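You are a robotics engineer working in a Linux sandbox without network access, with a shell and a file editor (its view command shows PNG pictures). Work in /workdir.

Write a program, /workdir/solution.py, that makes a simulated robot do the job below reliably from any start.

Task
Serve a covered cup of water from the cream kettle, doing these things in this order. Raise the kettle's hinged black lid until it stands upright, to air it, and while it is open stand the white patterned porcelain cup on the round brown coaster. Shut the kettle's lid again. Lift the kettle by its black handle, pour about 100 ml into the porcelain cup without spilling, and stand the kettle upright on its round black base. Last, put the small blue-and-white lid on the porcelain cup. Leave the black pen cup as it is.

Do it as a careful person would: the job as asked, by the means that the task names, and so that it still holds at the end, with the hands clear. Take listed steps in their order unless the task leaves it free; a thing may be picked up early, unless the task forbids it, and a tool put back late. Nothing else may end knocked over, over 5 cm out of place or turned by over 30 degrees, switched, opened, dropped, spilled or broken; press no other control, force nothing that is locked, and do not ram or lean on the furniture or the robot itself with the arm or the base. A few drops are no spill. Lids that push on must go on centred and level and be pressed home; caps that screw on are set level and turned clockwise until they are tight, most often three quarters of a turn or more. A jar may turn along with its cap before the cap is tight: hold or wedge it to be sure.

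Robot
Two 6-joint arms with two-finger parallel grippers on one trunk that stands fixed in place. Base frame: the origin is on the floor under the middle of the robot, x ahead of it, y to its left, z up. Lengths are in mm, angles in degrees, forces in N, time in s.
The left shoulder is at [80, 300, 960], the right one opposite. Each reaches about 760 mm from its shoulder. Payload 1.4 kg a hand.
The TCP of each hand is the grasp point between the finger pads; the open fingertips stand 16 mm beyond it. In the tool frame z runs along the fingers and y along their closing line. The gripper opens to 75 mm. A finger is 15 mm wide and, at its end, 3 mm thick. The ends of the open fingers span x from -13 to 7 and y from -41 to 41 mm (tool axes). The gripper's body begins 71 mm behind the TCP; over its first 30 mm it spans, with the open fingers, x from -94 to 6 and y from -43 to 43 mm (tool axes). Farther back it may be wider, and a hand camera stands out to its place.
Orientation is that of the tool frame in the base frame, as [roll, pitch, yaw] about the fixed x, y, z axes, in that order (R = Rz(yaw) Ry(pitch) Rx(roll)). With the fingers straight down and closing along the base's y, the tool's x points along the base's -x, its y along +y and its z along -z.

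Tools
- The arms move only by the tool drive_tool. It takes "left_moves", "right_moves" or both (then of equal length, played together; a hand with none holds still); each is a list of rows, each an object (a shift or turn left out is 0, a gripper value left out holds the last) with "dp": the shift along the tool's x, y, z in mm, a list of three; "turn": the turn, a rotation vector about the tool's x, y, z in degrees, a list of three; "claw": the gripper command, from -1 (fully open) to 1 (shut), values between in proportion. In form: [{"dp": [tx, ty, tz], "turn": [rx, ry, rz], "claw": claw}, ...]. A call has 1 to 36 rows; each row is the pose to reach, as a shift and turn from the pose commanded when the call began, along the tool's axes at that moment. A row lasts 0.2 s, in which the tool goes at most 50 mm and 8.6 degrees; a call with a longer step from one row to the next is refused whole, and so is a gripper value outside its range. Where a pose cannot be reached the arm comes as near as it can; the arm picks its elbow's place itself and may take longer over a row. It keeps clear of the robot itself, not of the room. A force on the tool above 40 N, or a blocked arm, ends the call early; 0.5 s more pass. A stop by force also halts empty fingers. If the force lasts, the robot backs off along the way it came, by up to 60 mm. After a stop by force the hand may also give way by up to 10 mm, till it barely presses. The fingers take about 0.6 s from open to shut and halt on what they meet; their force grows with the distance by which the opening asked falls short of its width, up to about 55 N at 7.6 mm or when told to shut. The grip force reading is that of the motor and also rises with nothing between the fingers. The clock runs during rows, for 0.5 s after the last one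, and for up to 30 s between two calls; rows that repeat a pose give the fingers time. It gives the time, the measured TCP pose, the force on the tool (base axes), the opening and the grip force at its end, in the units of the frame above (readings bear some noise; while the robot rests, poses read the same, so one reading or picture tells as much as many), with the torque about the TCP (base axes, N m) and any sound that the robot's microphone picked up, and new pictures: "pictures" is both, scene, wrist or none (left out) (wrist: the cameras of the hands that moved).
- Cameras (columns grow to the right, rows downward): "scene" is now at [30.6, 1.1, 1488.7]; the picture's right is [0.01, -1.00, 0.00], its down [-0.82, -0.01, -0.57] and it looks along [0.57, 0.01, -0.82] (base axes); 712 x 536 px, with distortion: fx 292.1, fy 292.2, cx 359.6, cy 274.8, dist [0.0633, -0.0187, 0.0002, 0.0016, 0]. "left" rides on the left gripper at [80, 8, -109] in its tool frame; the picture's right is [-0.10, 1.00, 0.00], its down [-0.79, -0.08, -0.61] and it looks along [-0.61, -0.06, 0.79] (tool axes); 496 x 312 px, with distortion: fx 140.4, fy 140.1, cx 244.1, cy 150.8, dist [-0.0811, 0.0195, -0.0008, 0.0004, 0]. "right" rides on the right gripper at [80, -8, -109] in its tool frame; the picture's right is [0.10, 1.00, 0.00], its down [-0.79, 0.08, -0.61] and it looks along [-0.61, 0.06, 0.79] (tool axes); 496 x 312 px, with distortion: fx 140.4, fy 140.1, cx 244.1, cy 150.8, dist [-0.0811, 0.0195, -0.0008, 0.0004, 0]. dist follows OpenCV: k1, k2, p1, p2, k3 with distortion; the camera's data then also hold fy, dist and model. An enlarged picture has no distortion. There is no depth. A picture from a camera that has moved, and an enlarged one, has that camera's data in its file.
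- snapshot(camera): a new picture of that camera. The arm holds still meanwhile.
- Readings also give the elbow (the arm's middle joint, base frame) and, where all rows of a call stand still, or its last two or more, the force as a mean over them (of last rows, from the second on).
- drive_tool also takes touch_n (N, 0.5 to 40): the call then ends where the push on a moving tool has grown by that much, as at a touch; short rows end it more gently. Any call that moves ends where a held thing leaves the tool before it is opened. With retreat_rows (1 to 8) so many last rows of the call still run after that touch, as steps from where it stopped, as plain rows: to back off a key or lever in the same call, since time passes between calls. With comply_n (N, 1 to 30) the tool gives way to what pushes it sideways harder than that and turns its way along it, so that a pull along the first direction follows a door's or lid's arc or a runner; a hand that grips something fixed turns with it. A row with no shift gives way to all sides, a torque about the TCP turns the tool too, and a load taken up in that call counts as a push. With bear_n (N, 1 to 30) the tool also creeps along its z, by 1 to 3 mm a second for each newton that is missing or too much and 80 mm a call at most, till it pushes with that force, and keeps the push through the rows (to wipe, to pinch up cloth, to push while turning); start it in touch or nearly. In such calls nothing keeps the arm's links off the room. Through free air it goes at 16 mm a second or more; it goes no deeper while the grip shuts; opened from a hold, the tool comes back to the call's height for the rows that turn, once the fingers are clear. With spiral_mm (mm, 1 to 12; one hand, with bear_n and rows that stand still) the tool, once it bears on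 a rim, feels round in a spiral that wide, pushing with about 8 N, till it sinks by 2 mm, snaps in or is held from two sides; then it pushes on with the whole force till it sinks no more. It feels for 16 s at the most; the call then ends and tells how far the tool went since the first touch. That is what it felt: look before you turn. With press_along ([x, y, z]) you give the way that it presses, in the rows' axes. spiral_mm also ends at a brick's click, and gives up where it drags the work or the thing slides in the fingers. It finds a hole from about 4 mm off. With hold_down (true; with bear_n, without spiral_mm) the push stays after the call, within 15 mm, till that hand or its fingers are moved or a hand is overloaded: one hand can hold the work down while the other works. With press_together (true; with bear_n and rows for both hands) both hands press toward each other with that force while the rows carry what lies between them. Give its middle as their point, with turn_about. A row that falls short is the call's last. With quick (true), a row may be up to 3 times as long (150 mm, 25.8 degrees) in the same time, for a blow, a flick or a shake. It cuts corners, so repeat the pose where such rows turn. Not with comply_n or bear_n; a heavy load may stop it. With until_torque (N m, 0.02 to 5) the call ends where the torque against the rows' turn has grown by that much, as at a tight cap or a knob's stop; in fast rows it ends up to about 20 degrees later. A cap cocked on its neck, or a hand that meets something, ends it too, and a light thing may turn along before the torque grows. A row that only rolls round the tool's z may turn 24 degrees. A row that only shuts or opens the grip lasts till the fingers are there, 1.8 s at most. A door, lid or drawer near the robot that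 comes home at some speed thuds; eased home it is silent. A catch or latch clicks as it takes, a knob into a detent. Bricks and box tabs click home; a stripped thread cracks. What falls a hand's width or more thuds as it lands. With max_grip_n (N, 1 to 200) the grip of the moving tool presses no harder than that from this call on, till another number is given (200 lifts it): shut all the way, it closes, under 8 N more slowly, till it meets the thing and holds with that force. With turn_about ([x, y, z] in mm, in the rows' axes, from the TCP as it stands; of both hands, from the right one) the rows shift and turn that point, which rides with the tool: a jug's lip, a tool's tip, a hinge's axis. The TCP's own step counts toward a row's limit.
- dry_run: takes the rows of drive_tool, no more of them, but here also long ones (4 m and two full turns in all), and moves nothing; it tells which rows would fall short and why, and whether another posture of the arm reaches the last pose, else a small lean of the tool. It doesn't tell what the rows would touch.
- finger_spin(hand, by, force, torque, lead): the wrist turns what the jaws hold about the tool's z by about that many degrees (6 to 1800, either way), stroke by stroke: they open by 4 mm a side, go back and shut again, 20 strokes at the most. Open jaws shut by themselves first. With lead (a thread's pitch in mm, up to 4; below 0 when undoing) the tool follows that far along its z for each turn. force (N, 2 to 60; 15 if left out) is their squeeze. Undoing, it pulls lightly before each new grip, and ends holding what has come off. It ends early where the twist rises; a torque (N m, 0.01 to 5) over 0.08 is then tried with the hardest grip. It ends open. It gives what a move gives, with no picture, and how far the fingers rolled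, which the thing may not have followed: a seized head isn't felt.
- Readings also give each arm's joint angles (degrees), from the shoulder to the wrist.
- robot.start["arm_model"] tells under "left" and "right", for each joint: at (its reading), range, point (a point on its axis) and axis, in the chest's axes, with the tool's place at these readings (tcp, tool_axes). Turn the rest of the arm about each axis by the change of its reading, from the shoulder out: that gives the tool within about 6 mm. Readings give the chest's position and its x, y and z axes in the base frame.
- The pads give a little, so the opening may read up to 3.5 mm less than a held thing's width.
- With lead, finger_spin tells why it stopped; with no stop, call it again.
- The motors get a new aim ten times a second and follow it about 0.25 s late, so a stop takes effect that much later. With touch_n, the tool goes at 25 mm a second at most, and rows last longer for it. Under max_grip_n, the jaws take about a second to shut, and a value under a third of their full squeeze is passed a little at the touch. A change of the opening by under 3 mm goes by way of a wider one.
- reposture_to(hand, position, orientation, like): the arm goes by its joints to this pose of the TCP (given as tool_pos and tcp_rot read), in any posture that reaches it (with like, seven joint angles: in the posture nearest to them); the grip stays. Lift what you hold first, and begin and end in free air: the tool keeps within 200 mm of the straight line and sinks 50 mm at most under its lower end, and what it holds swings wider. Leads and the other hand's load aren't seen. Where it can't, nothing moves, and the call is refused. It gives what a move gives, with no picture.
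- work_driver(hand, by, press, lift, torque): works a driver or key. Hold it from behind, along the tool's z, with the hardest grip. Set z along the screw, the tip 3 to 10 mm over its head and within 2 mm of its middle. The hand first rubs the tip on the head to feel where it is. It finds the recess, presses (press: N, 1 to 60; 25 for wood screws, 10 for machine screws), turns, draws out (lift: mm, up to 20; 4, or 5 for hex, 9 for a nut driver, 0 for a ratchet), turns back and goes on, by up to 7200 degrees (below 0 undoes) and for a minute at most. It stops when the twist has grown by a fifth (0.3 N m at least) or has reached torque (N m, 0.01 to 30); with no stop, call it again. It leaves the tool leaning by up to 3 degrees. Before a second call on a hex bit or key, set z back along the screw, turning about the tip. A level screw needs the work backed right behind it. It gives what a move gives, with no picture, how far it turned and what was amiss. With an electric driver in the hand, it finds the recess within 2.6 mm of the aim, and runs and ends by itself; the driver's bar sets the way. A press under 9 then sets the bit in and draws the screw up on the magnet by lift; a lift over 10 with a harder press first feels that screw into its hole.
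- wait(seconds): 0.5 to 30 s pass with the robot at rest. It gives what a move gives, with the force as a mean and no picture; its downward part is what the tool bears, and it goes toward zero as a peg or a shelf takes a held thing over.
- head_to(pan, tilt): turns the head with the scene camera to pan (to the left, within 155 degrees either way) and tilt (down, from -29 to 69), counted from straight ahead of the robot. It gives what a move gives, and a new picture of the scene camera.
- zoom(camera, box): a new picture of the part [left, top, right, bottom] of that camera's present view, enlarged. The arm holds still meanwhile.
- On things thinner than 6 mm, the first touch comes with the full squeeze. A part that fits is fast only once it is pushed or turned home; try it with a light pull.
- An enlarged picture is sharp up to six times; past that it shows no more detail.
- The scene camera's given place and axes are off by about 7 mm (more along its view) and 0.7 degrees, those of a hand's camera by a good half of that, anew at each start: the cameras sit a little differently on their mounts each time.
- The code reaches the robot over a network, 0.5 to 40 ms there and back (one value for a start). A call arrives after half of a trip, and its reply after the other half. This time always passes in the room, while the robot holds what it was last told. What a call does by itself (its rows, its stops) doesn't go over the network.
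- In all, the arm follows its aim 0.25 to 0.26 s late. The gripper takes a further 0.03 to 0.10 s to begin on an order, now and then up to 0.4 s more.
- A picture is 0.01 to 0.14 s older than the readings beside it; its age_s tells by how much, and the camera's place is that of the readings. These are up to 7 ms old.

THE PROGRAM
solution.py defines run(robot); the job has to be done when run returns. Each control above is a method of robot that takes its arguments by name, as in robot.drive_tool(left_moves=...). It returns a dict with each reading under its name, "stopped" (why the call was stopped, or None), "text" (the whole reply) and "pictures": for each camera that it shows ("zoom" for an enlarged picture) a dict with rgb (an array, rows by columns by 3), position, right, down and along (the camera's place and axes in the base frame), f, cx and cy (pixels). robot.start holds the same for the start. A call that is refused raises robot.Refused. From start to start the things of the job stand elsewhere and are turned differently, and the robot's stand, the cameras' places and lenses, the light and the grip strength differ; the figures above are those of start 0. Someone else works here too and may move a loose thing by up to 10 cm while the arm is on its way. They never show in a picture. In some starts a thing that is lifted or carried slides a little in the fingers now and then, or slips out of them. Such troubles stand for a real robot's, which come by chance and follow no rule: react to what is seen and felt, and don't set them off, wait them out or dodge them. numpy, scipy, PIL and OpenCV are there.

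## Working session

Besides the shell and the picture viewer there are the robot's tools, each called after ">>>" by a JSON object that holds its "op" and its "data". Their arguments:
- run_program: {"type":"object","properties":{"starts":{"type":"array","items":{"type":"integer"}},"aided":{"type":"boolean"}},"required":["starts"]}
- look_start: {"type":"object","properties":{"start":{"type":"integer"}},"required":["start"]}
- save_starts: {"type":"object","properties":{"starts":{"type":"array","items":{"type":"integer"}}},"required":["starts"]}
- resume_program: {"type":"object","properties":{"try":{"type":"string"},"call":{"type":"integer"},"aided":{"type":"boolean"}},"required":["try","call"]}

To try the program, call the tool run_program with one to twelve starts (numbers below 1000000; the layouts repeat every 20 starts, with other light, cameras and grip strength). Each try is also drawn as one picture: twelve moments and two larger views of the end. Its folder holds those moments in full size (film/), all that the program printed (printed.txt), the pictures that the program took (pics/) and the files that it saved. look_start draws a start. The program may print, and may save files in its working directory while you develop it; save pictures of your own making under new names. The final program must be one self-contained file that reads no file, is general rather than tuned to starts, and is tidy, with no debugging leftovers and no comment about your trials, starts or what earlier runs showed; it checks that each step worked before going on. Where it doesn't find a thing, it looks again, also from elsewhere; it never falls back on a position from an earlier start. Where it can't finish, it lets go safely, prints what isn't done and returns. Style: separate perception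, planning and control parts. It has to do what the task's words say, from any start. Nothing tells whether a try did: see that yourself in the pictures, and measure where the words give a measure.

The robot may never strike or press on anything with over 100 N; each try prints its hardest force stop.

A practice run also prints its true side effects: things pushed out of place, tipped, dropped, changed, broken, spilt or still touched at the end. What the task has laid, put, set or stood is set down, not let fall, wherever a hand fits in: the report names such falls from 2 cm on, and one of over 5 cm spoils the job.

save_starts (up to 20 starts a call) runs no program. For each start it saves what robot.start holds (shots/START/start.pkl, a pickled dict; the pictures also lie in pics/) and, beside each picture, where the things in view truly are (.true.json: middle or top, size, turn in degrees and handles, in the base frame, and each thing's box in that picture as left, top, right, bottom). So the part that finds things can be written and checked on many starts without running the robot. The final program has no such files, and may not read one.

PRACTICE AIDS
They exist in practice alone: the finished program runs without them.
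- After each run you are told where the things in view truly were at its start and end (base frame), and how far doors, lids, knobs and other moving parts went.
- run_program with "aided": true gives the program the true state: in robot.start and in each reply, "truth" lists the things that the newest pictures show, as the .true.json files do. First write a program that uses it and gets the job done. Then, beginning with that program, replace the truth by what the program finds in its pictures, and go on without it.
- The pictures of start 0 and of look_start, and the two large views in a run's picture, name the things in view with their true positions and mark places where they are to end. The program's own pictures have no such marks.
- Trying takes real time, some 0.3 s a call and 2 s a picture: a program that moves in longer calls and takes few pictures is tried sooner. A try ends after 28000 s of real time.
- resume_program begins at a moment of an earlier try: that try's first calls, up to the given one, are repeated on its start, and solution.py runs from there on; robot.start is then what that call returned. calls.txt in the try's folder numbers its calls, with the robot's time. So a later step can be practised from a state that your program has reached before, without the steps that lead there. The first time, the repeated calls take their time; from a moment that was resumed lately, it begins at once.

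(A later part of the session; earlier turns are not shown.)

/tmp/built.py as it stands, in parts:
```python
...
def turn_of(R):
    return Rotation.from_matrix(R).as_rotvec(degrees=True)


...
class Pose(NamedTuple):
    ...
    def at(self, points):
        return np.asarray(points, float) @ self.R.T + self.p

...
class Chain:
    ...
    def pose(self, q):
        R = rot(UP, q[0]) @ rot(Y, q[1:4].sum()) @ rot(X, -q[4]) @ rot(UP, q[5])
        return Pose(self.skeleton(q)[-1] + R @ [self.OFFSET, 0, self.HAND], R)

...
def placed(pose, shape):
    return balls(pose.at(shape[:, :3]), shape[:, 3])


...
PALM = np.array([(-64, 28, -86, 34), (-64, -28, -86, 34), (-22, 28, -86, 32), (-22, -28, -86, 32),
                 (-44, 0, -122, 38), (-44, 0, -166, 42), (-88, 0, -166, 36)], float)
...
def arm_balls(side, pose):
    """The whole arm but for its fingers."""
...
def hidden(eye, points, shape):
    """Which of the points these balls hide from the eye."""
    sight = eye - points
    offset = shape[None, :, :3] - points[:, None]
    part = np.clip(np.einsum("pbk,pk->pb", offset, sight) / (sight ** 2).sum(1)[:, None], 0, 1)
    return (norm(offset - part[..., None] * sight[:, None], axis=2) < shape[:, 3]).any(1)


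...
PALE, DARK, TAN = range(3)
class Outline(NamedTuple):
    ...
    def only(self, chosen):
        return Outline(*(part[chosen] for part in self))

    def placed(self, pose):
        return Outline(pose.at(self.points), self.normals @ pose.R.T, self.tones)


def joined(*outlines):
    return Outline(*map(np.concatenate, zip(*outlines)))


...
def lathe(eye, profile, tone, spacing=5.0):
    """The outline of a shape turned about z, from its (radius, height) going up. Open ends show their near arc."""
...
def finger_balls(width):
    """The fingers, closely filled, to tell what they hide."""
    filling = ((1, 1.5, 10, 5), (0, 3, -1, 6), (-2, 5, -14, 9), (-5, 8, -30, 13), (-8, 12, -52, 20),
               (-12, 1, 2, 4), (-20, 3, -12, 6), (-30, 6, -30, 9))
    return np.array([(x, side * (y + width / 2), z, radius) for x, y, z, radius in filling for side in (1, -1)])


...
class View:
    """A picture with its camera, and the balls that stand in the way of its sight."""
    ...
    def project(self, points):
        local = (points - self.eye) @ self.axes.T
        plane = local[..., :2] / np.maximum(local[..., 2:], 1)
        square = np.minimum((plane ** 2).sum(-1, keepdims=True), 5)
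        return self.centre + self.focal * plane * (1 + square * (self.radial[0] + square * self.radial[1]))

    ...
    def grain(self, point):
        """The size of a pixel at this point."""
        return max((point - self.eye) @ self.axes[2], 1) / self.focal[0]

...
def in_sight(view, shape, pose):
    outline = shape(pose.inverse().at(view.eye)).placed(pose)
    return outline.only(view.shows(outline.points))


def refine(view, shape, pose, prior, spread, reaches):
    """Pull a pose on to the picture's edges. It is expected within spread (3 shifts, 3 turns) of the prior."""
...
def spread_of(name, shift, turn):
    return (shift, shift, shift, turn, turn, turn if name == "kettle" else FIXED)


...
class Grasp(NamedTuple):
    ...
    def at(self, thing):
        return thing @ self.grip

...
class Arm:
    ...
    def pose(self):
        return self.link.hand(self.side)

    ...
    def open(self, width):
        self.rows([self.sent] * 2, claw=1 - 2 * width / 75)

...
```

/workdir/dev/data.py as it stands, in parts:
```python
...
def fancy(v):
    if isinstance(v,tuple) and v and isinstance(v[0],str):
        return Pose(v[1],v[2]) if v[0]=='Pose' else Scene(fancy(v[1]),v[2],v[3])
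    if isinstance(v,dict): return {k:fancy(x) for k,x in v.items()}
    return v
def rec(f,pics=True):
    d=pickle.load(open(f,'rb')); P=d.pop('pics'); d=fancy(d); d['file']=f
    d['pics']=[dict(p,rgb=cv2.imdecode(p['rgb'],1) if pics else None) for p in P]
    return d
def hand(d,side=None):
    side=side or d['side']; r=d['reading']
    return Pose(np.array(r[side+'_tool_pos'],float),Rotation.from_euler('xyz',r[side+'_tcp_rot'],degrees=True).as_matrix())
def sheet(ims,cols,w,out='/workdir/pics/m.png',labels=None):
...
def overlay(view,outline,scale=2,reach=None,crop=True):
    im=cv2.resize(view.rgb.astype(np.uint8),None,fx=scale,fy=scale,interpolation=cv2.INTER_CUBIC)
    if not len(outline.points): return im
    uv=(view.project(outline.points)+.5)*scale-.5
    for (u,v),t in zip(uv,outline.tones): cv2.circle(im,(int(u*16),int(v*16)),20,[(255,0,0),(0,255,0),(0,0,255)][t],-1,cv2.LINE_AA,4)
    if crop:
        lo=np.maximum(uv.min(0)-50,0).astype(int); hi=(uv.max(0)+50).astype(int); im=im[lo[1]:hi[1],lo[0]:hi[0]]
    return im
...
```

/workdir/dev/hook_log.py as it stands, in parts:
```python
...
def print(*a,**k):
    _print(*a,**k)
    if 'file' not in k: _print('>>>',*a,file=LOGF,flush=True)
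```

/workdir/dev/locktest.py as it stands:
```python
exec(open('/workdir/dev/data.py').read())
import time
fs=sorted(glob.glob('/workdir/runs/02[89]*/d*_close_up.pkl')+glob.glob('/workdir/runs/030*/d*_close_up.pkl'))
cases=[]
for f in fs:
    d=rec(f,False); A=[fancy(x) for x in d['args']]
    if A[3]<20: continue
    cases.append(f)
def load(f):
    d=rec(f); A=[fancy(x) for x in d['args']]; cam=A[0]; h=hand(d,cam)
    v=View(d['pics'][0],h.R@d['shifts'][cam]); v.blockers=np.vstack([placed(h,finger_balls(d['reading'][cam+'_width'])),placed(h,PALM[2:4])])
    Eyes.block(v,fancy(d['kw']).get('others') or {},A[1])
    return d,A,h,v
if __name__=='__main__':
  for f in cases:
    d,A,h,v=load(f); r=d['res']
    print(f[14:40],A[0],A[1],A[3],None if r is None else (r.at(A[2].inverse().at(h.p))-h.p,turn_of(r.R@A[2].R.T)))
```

```bash
cd /workdir; grep -n "water\|>>>\|follow kettle\|close_up right cup\|confirm cup scene" runs/031_start8/log.txt | cut -c1-165 | sed -n 9,40p
```

```text
152:d058 168.3 follow kettle 0.70/0.44 err [ 1.1  6.6 -2.5] [ 0.   0.7 -0.8] moved [-3.5 -0.4  0.4] [ 0.7  0.2 -0.3] tilt 0.6  0.1s 
157:d059 171.6 follow kettle 0.56/0.46 err [ 0.8  6.2 -1. ] [ 0.2  0.3 -0.2] moved [-3.9 -1.8  1.2] [0.2 0.1 0.3] tilt 0.7  0.1s 
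162:d060 174.9 follow kettle 0.63/0.52 err [ 1.1  6.7 -2. ] [0.3 0.5 0.3] moved [-4.5  0.5 -1.8] [1.  0.2 0.4] tilt 1.3  0.1s 
167:d061 178.2 follow kettle 0.62/0.66 err [ 1.9  7.  -1.4] [0.6 0.1 0.2] moved [-2.6  1.2 -0.8] [ 0.4 -0.2 -0.4] tilt 0.3  0.1s 
172:d062 181.6 follow kettle 0.56/0.71 err [ 0.8  6.7 -0.4] [ 0.5  0.1 -0.3] moved [-1.7  1.6 -0.4] [ 0.3  0.3 -0.3] tilt 0.4  0.1s 
176:d063 192.8 follow kettle 0.56/0.69 err [ 0.3  6.8 -1. ] [ 0.4  0.2 -0.4] moved [-0.2 -0.7 -0.6] [-0.1  0.2 -0.4] tilt 1.2  0.1s 
177:d064 192.8 confirm cup scene 0.91/0.46 at [502.8 173.  791.2] err [-3.2  5.   3.7] 0.1s 
178:d065 192.8 close_up right cup 0.90/1.00 moved [ 11.  -14.8 -13.7] [-1.4  5.1  0. ] 0.2s 
179:d066 192.8 water right 0.88/1.00 tilt 0.8 0.0 0.1s 
184:d067 196.7 follow kettle 0.69/0.60 err [ 0.9  7.1 -0.6] [0.6 0.1 0.6] moved [-2.1 -0.4  1.2] [-0.2 -0.4  2. ] tilt 19.8  0.1s 
189:d068 199.9 follow kettle 0.76/0.66 err [ 1.1  6.2 -1.3] [ 0.2  0.4 -0.1] moved [-1.1  0.7  0.2] [-0.2  0.6  1. ] tilt 34.9  0.1s 
194:d069 203.3 follow kettle 0.79/0.64 err [ 1.2  7.  -1.5] [0.7 0.6 0.3] moved [0.6 0.4 2. ] [-0.8  0.1  0.9] tilt 51.1  0.1s 
199:d070 206.6 follow kettle 0.70/0.75 err [ 3.   7.2 -3.9] [ 0.6  0.3 -0. ] moved [-2.2  9.7 -1.5] [-0.4 -1.   5. ] tilt 66.8  0.1s 
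200:d071 206.6 follow kettle 0.70/0.75 err [ 3.   7.2 -3.8] [ 0.7  0.3 -0. ] moved [0.1 0.  0.1] [-0.  -0.1  0. ] tilt 66.7  0.1s 
203:d072 208.5 water right 0.88/0.94 tilt 71.0 0.0 0.1s 
205:d073 209.3 water right 0.88/0.92 tilt 72.5 0.0 0.1s 
207:d074 210.2 water right 0.88/0.93 tilt 73.2 0.0 0.1s 
209:d075 211.1 water right 0.87/0.93 tilt 74.5 0.0 0.1s 
211:d076 211.9 water right 0.86/0.94 tilt 74.9 0.0 0.1s 
213:d077 212.8 water right 0.88/0.92 tilt 76.2 0.0 0.1s 
215:d078 213.6 water right 0.88/0.94 tilt 76.7 0.0 0.1s 
217:d079 214.5 water right 0.88/0.94 tilt 77.6 0.0 0.1s 
219:d080 215.3 water right 0.87/0.95 tilt 78.6 0.0 0.1s 
221:d081 216.2 water right 0.87/0.95 tilt 79.3 0.0 0.1s 
223:d082 217.1 water right 0.87/0.94 tilt 80.2 0.0 0.1s 
225:d083 217.9 water right 0.87/0.95 tilt 80.5 0.0 0.1s 
227:d084 218.8 water right 0.86/0.95 tilt 81.1 0.0 0.1s 
229:d085 219.6 water right 0.87/0.96 tilt 82.1 0.0 0.1s 
231:d086 220.5 water right 0.86/0.95 tilt 83.3 49.0 0.1s 
236:d087 223.7 follow kettle 0.71/0.73 err [ 3.1  7.2 -3.6] [ 0.5  0.2 -0.1] moved [ 0.4 16.1 -6.6] [ 0.9 -3.2  4.9] tilt 65.6  0.1s 
239:d088 225.5 water right 0.88/1.00 tilt 60.0 60.25892857142857 0.1s 
244:d089 228.7 follow kettle 0.78/0.65 err [ 1.2  6.6 -1.2] [ 0.6  0.4 -0. ] moved [-7.2 -3.3  1.5] [ 1.   1.6 -0.2] tilt 48.9  0.1s 
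```

```bash
cd /workdir && cat > /tmp/a.py <<'E'
exec(open('/workdir/dev/data.py').read())
R='/workdir/runs/031_start8/film/'
fs=sorted(glob.glob(R+'*.png'))[5:11]
sheet([cv2.imread(f)[60:420,150:650,::-1] for f in fs],3,500,labels=[f[-11:] for f in fs])
E
python3 /tmp/a.py
```

```text
(no output)
```

View /workdir/pics/m.png

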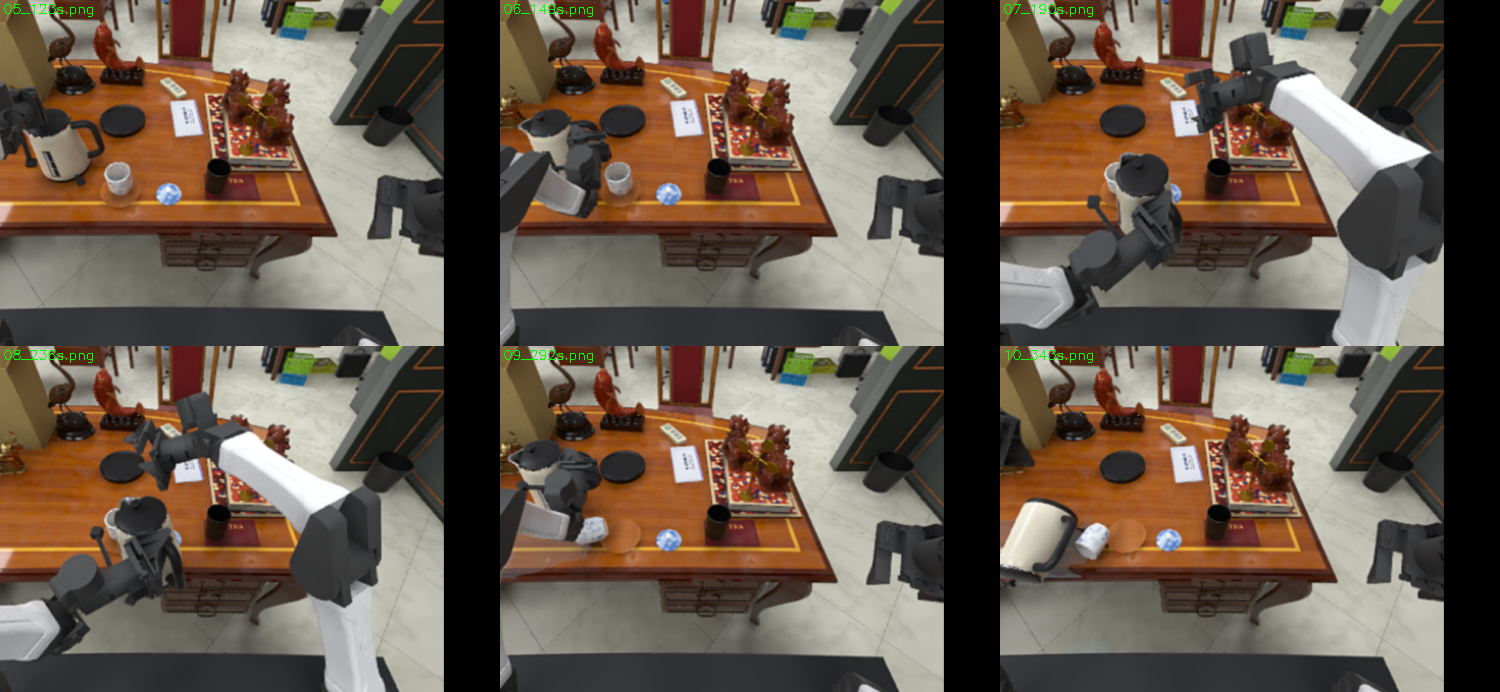

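```bash
cd /workdir && awk '{t=$2+0} t>229 && t<300' runs/031_start8/log.txt | grep -v "^>>>" | sed 's/repo //; s/  */ /g' | cut -c1-125 | awk '/^ #/{ if (n++%2==0) print; next} {print}' | head -90
```

```text
 #253 229.7 l [ 388.1 53. 1071.4] F [ 2.6 0.1 -10.8] w 24.1 57.2 
 #255 231.2 l [ 369.4 38.3 1070.4] F [ 4.4 -2.6 -16. ] w 24.1 57.3 
d090 232.1 follow kettle 0.79/0.64 err [ 0.3 7.1 -1.3] [ 0.6 0.6 -0. ] moved [-3.8 -3.9 -1.9] [ 0.5 1.1 -0.8] tilt 30.8 0.1s 
 #258 233.0 l [ 358.4 28.9 1068. ] F [ 1.3 0. -6.5] w 24.1 57.0 
 #260 234.6 l [ 351.7 23.4 1055.4] F [-0.2 1.3 -4.9] w 24.1 57.2 
d091 235.3 follow kettle 0.68/0.61 err [ 0.7 6.7 -0.1] [0.4 0.2 0.2] moved [-0.1 0.4 -0. ] [ 0.3 0.1 -0.9] tilt 13.4 0.1s 
 #263 236.3 l [ 345.5 18.7 1039.3] F [-0.3 0.9 -4.9] w 24.1 56.9 
 #265 237.9 l [ 340.6 15. 1007.2] F [ 3.8 -1.7 -9.9] w 24.1 57.2 
 #267 248.0 driv r [ 238.4 -388.8 1029.2] F [1.5 1.1 1.8] w 75.0 0.0 
 #269 250.7 l [ 339.7 14.1 1056.9] F [ -0.9 -0.7 -16.3] w 24.1 57.0 
 #271 252.2 l [ 339.6 14.2 1092.8] F [ 0.7 0.7 -15.9] w 24.1 57.0 
d092 252.2 follow kettle 0.58/0.58 err [ 1.2 6.9 -0.9] [0.5 0.2 0.2] moved [ 0. -2.4 -1.6] [-0. 0.3 -1. ] tilt 3.0 0.1s 
 #274 254.1 l [ 369.9 1. 1090.9] F [ -6.1 6.6 -10.6] w 24.1 56.9 
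 #276 255.7 l [ 401.1 -11. 1090.9] F [ -2.6 5.3 -11.2] w 24.1 56.9 
d093 255.7 follow kettle 0.54/0.49 err [-0.7 7.1 -1. ] [0.7 0.6 0.7] moved [ 4.9 -1. 2.3] [-0.5 -1.3 0.7] tilt 2.9 1.7s 
 #279 259.1 l [ 436.5 -21.7 1093.8] F [ -4.9 6.6 -10.6] w 24.1 57.0 
 #281 260.7 l [ 473.3 -29.7 1089.5] F [ -7.7 9. -11.4] w 24.1 57.6 
d094 260.7 follow kettle 0.76/0.52 err [-1.1 6.3 -1. ] [ 0.4 0.6 -0.1] moved [ 7.8 -4.1 1.4] [-1.7 -0.5 -1.1] tilt 2.5 0.1s 
 #284 262.5 l [ 499.7 -32.7 1091.1] F [ -6.9 8.1 -12. ] w 24.1 56.7 
 #286 264.1 l [ 526.1 -35.1 1091.3] F [ -7.6 9.6 -11. ] w 24.1 56.9 
d095 264.1 follow kettle 0.64/0.56 err [-1.2 6.6 -1.6] [0.4 0.7 0.7] moved [ 6.6 -0.1 0.2] [-1.3 -0.5 0.6] tilt 0.9 0.1s 
 #289 266.0 l [ 556.7 -38.5 1092.9] F [-10.2 12.8 -12.3] w 24.1 56.9 
 #291 267.8 l [ 587.3 -40.2 1093.5] F [-13.2 15.8 -12. ] w 24.1 57.2 
d096 267.8 follow kettle 0.67/0.64 err [-1. 6.1 -1.6] [0.3 0.6 0.1] moved [7.3 1.9 0.2] [-1.5 0.2 0.4] tilt 1.4 0.1s 
 #294 269.5 l [ 583.9 -41.6 1054.4] F [-0.2 -0.1 -7.8] w 24.1 57.3 
 #296 271.1 l [ 582. -41.5 1018.7] F [ 6.9 -7.4 -10. ] w 24.1 56.2 
d097 271.1 follow kettle 0.57/0.60 err [-1.9 7. -1.3] [0.4 0.6 0.3] moved [ 1.6 3.2 -0.8] [ 0.1 -0. 0.3] tilt 0.3 0.1s 
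d098 271.1 follow kettle 0.58/0.60 err [-1. 6.2 -1.6] [0.2 0.3 0.3] moved [ 0.9 -0.8 -0.3] [-0.2 0.3 -0. ] tilt 0.3 0.1s 
d099 271.1 confirm cup scene 0.38/0.88 at [503. 172.9 791. ] NO err [-3. 4.9 3.5] 0.1s 
d100 271.1 confirm cup scene 0.00/0.00 at [650.8 83.8 779.2] NO err [144.8 -84.2 -8.3] 0.1s 
d101 271.1 follow kettle 0.59/0.60 err [-1.2 6.4 -1.6] [0.3 0.4 0.3] moved [-0.1 0. -0.3] [ 0. -0. -0.1] tilt 0.2 0.1s 
 #304 275.0 l [ 582.2 -43.4 1022.4] F [ -4.1 5.2 -12.9] w 24.1 56.6 
 #306 276.7 l [ 584.2 -20.4 1044.8] F [ 10.4 -12.9 -12.2] w 24.1 57.0 
d102 277.5 follow kettle 0.61/0.55 err [-1.3 6.5 -1.5] [0.4 0.7 0.4] moved [-3.6 -1.7 0.8] [ 0.5 -0.5 -0.1] tilt 0.6 0.1s 
 #309 278.5 l [ 590. 18.2 1048.8] F [ 7.9 -8.4 -12.6] w 24.1 57.0 
 #311 280.1 l [ 595.4 68. 1043.1] F [ 6.8 -5.3 -10. ] w 24.1 57.3 
d103 280.9 follow kettle 0.60/0.48 err [-1.5 7.5 -0.7] [0.7 0.6 0.7] moved [-3.4 0.2 1.9] [ 0.5 -0. 0.3] tilt 0.7 0.1s 
 #314 281.9 l [ 600. 108.6 1043.6] F [ 10.3 -6.9 -13.8] w 24.1 57.0 
 #316 283.5 l [ 605.1 149.2 1046.7] F [ 9.9 -5. -13.7] w 24.1 56.6 
d104 284.3 follow kettle 0.63/0.46 err [-0.8 7.1 -0.7] [0.5 0.5 0.4] moved [-2.2 0. 0.2] [ 0.5 0.4 -0.3] tilt 1.4 0.1s 
 #319 285.2 l [ 610.8 191.7 1042.9] F [ 5.8 -3.6 -12.4] w 24.1 57.5 
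 #321 286.8 l [ 616. 232.1 1044.6] F [ 10.8 -3.6 -15.5] w 24.1 57.2 
d105 287.6 follow kettle 0.66/0.44 err [ 0.3 6.6 -1.8] [0.1 0.4 0. ] moved [-2.5 0.2 -2. ] [ 0.8 0.7 -0.2] tilt 1.4 0.1s 
 #324 288.6 l [ 621.3 274.6 1045. ] F [ 1.9 -0.5 -13.2] w 24.1 57.3 
 #326 290.2 l [ 624.5 293.3 1022.4] F [-0.8 1. -7.3] w 24.1 57.4 
d106 291.0 follow kettle 0.59/0.51 err [ 1.5 8.3 -2.2] [0.4 0.4 0. ] moved [0.9 1.8 1.3] [ 0.1 -0.2 -0.6] tilt 4.1 0.1s 
d107 291.0 follow kettle 0.60/0.51 err [ 1.8 8.6 -2.6] [ 0.4 0.4 -0. ] moved [ 0.3 0.2 -0.4] [ 0. -0. -0.1] tilt 4.1 0.1s 
 #330 292.1 l [ 623.4 293.2 1020.2] F [ 0. 1.4 -3.3] w 23.9 56.6 
 #332 293.6 l [621.1 289.2 968.1] F [ 3.2 -0.2 -8.4] w 23.7 56.8 
 #334 295.2 l [623.2 293.9 971.6] F [ -1.7 -1.2 -11.9] w 23.7 56.8 
d108 295.9 follow kettle 0.64/0.43 err [ 3.7 8.6 -2.8] [ 0.3 -0.1 -0.6] moved [-15.9 -0.1 0.1] [ 4.4 -0.4 2. ] tilt 5.8 0.1s 
 #337 296.9 l [623.9 291.8 979.5] F [ 3.7 -1.3 -9.5] w 23.7 57.1 
 #339 298.4 l [623. 291.1 967.3] F [ 0.7 -1. -6.1] w 23.7 56.3 
```

```bash
cd /workdir && cat > /tmp/a.py <<'E'
exec(open('/workdir/dev/data.py').read())
ims=[];lab=[]
for r,ns in (('031_start8',(83,84,85,86,88,99)),):
  for n in ns:
    d=rec(glob.glob('/workdir/runs/%s/d%03d_*.pkl'%(r,n))[0]); ims.append(d['pics'][0]['rgb']); lab.append(str(n))
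sheet(ims,6,250,labels=lab)
E
python3 /tmp/a.py; for s in 6 12 14; do grep "water" runs/031_start$s/log.txt | awk '{printf "%s:%.0f ", $7,$8}' | sed 's/7[0-7]\.[0-9]:0 //g'; echo; done
```

```text
1.1:0 78.5:0 79.7:0 80.4:0 81.5:0 82.5:0 83.4:47 83.3:65 83.9:80 84.0:90 60.2:96 
2.4:0 78.8:0 80.0:0 80.6:0 82.0:0 83.5:0 83.8:59 59.2:76 0.3:76 71.6:76 72.2:76 73.1:76 73.6:76 74.0:76 75.2:76 75.7:76 76.1:76 76.9:76 77.3:76 78.4:76 78.5:76 79.2:76 80.0:75 81.1:76 81.2:76 81.7:76 83.3:81 83.4:90 58.7:89 
0.7:0 79.0:0 79.9:0 80.9:0 81.6:0 83.0:42 83.4:61 84.4:78 84.4:93 60.5:99 
```

View /workdir/pics/m.png

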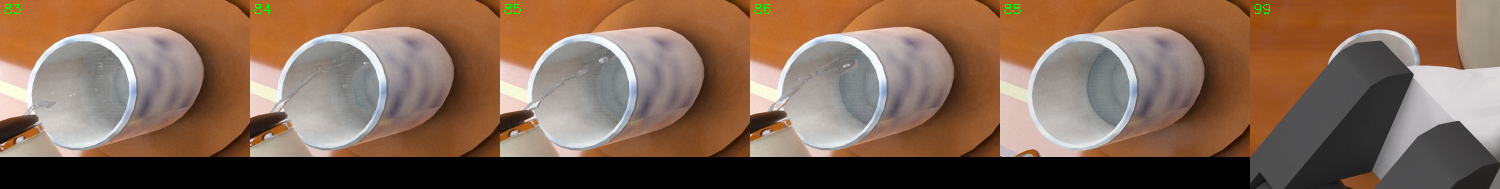

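```bash
cd /workdir && cat > /tmp/a.py <<'E'
exec(open('/workdir/dev/data.py').read())
ims=[];lab=[]
for r,n,side in (('031_start8',97,'left'),('031_start8',104,'left'),('031_start12',60,'right')):
    d=rec(glob.glob('/workdir/runs/%s/d%03d_*.pkl'%(r,n))[0]); v=View(d['pics'][0],d['shifts']['scene']); im=d['pics'][0]['rgb'].copy()
    for b in arm_balls(side,hand(d,side)):
        c=v.project(b[:3]); cv2.circle(im,(int(c[0]),int(c[1])),int(b[3]/v.grain(b[:3])),(0,255,0),1)
    ims.append(im); lab.append(str(n))
sheet(ims,3,500,labels=lab,out='/workdir/pics/m2.png')
E
python3 /tmp/a.py; python3 dev/g.py 3 500 031_start14 156 157 158; python3 -c "
import cv2,numpy as np
a=cv2.imread('/workdir/pics/m2.png');b=cv2.imread('/workdir/pics/m.png');cv2.imwrite('/workdir/pics/m.png',np.vstack([a,b]))"; sed -n 476,484p runs/031_start14/log.txt | cut -c1-130
```

```text
    #478 424.8 driv r [ 566.5 -279.1  824.6] F [-3.4  0.   0.9] w 43.6 0.1  
    #479 425.8 driv r [ 569.6 -281.6  824.4] F [-2.8 -0.4  1.5] w 43.6 0.0  
d158 425.8 close_up right cup lid 0.78/1.00 moved [ 0.8 -1.2  0.3] [0.1 0.1 0. ] 0.1s 
    #481 427.0 driv r [ 572.4 -281.5  813.6] F [-9.4  0.   0.8] w 43.6 0.0  
    #482 429.7 driv r [ 575.6 -281.3  814.7] F [-2.  -0.4  0.6] w 0.0 40.1  
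>>> While trying to put the lid on the cup: the cup lid is not in the fingers, which are 0 mm apart.
    #483 430.4 repo r [ 575.6 -280.9  814.9] F [-1.   0.5 -0.4] w 0.0 40.0  
    #484 431.8 driv r [ 575.6 -280.9  814.8] F [ 0.2 -0.1  0.8] w 44.2 0.0  
    #485 433.3 driv r [ 557.6 -284.5  851. ] F [ 4.8  0.2 -1.3] w 44.2 0.0  
```

View /workdir/pics/m.png

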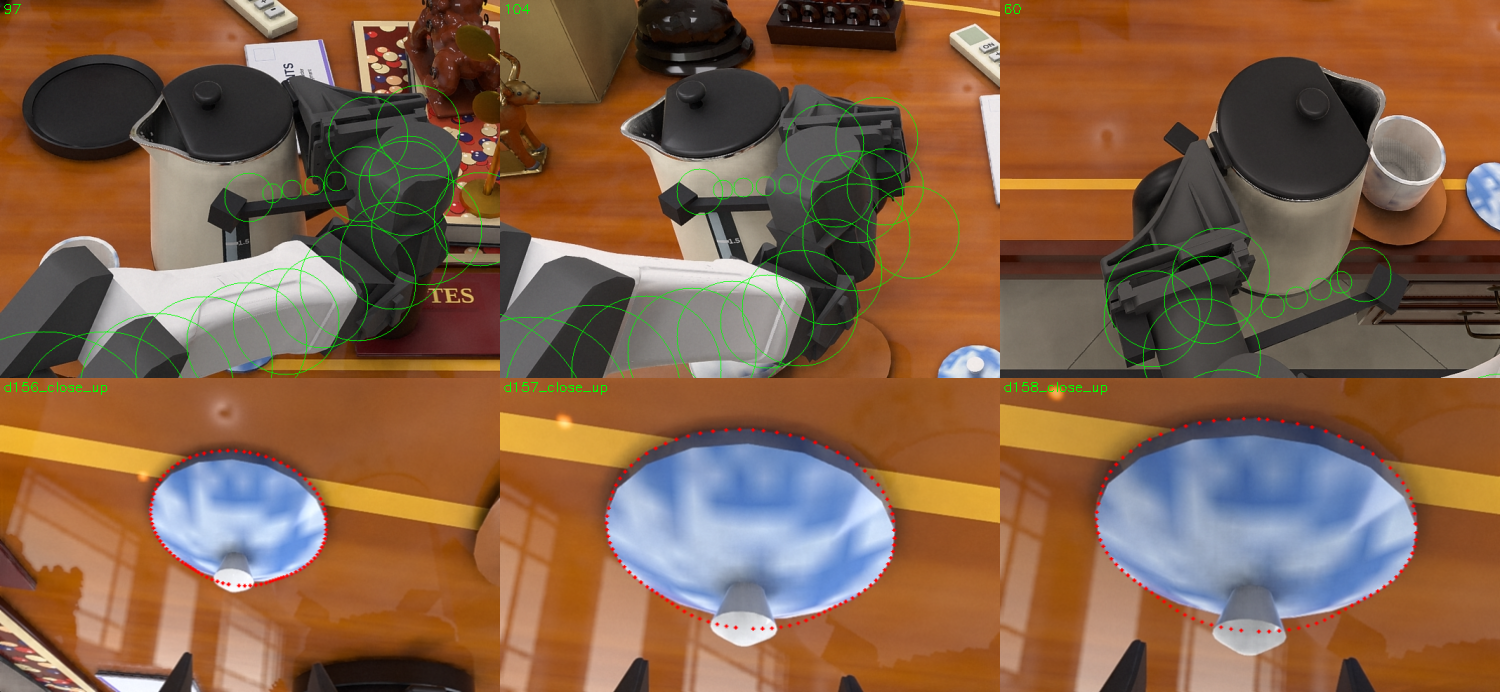

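```bash
cd /workdir && cat > dev/lidfit.py <<'E'
__name__='x'
exec(open('/workdir/dev/locktest.py').read().split('fs=sorted')[0])
def load(f):
    d=rec(f); A=[fancy(x) for x in d['args']]; cam=A[0]; h=hand(d,cam)
    v=View(d['pics'][0],h.R@d['shifts'][cam]); v.blockers=np.vstack([placed(h,finger_balls(d['reading'][cam+'_width'])),placed(h,PALM[2:4])])
    return d,A,h,v
C=[]
for f in sorted(glob.glob('/workdir/runs/029_start0/d*_close_up.pkl')+glob.glob('/workdir/runs/028*/d*_close_up.pkl')+glob.glob('/workdir/runs/031*/d*_close_up.pkl')):
    d=rec(f,False)
    if d['args'][1]=='cup lid' and sum(c[0]['file'][:26]==f[:26] for c in C)<3: C.append(load(f))
def shape(P):
    r,z0,z1,kr,kz,d1=P
    def f(eye):
        dome=lathe(eye,[(0,z0),(r-.2,z0),(r,z1),(25,d1),(6,d1+4),(0,d1+4)],PALE,3)
        knob=lathe(eye,[(kr-3,kz-10),(kr,kz),(0,kz)],PALE,1.5)
        return joined(dome.only(~hidden(eye,dome.points,np.array([(0,0,kz-4,kr+1)]))),knob)
    return f
def score(P):
    return [refine(v,shape(P),d['res'],d['res'],spread_of('cup lid',12,5),(4,3,2,1.5,1.5)) for d,A,h,v in C]
P=np.array([39.5,1.5,5.4,8.5,32,16.8]); best=np.mean([f.score for f in score(P)]); print(len(C),best)
for step in (1,.5):
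  for it in range(2):
    for k in (1,2,3,4,5):
        for s in (1,-1):
            while True:
                Q=P.copy(); Q[k]+=s*step; sc=np.mean([f.score for f in score(Q)])
                if sc<=best+1e-3: break
                P,best=Q,sc
print(P,best); ims=[]
for (d,A,h,v),f in zip(C,score(P)):
    print(d['file'][14:32],'%.2f'%f.score,(f.pose.at([0,0,30])-d['res'].at([0,0,30])),turn_of(f.pose.R@d['res'].R.T)); ims.append(overlay(v,in_sight(v,shape(P),f.pose),1))
sheet(ims[2::3],5,300)
E
python3 dev/lidfit.py
```

```text
15 0.7032534094397168
[39.5  4.   8.4  8.5 33.  15.8] 0.8257131800615359
028_start1/d137_cl 0.82 [-1.1 -0.1 -1.5] [-0.3  1.9 -0. ]
028_start1/d138_cl 0.86 [-0.1 -0.1 -2.7] [-0.1  0.7 -0. ]
028_start1/d139_cl 0.86 [ 0.1  0.  -2.9] [-0.   0.3 -0. ]
029_start0/d149_cl 0.82 [ 0.3 -0.1 -3. ] [0.2 0.3 0. ]
029_start0/d150_cl 0.87 [ 0.3 -0.  -3. ] [0.1 0.2 0. ]
029_start0/d151_cl 0.88 [ 0.4  0.  -3. ] [0.1 0.  0. ]
031_start12/d140_c 0.74 [ 0.4 -0.  -3.2] [-0.1  0.2 -0. ]
031_start12/d141_c 0.74 [ 0.3 -0.  -2.9] [ 0.1  0.4 -0. ]
031_start12/d142_c 0.72 [ 0.4  0.  -3.1] [-0.1  0.   0. ]
031_start14/d116_c 0.82 [ 0.1 -0.  -2.8] [0.  0.4 0. ]
031_start14/d117_c 0.84 [ 0.2  0.  -3. ] [0.  0.1 0. ]
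031_start14/d118_c 0.85 [ 0.2  0.  -2.9] [0.  0.1 0. ]
031_start6/d126_cl 0.87 [ 0.2 -0.  -2.9] [0.3 0.2 0. ]
031_start6/d127_cl 0.86 [ 0.3  0.  -2.9] [0.1 0.2 0. ]
031_start6/d128_cl 0.84 [ 0.3 -0.1 -2.9] [ 0. -0.  0.]
```

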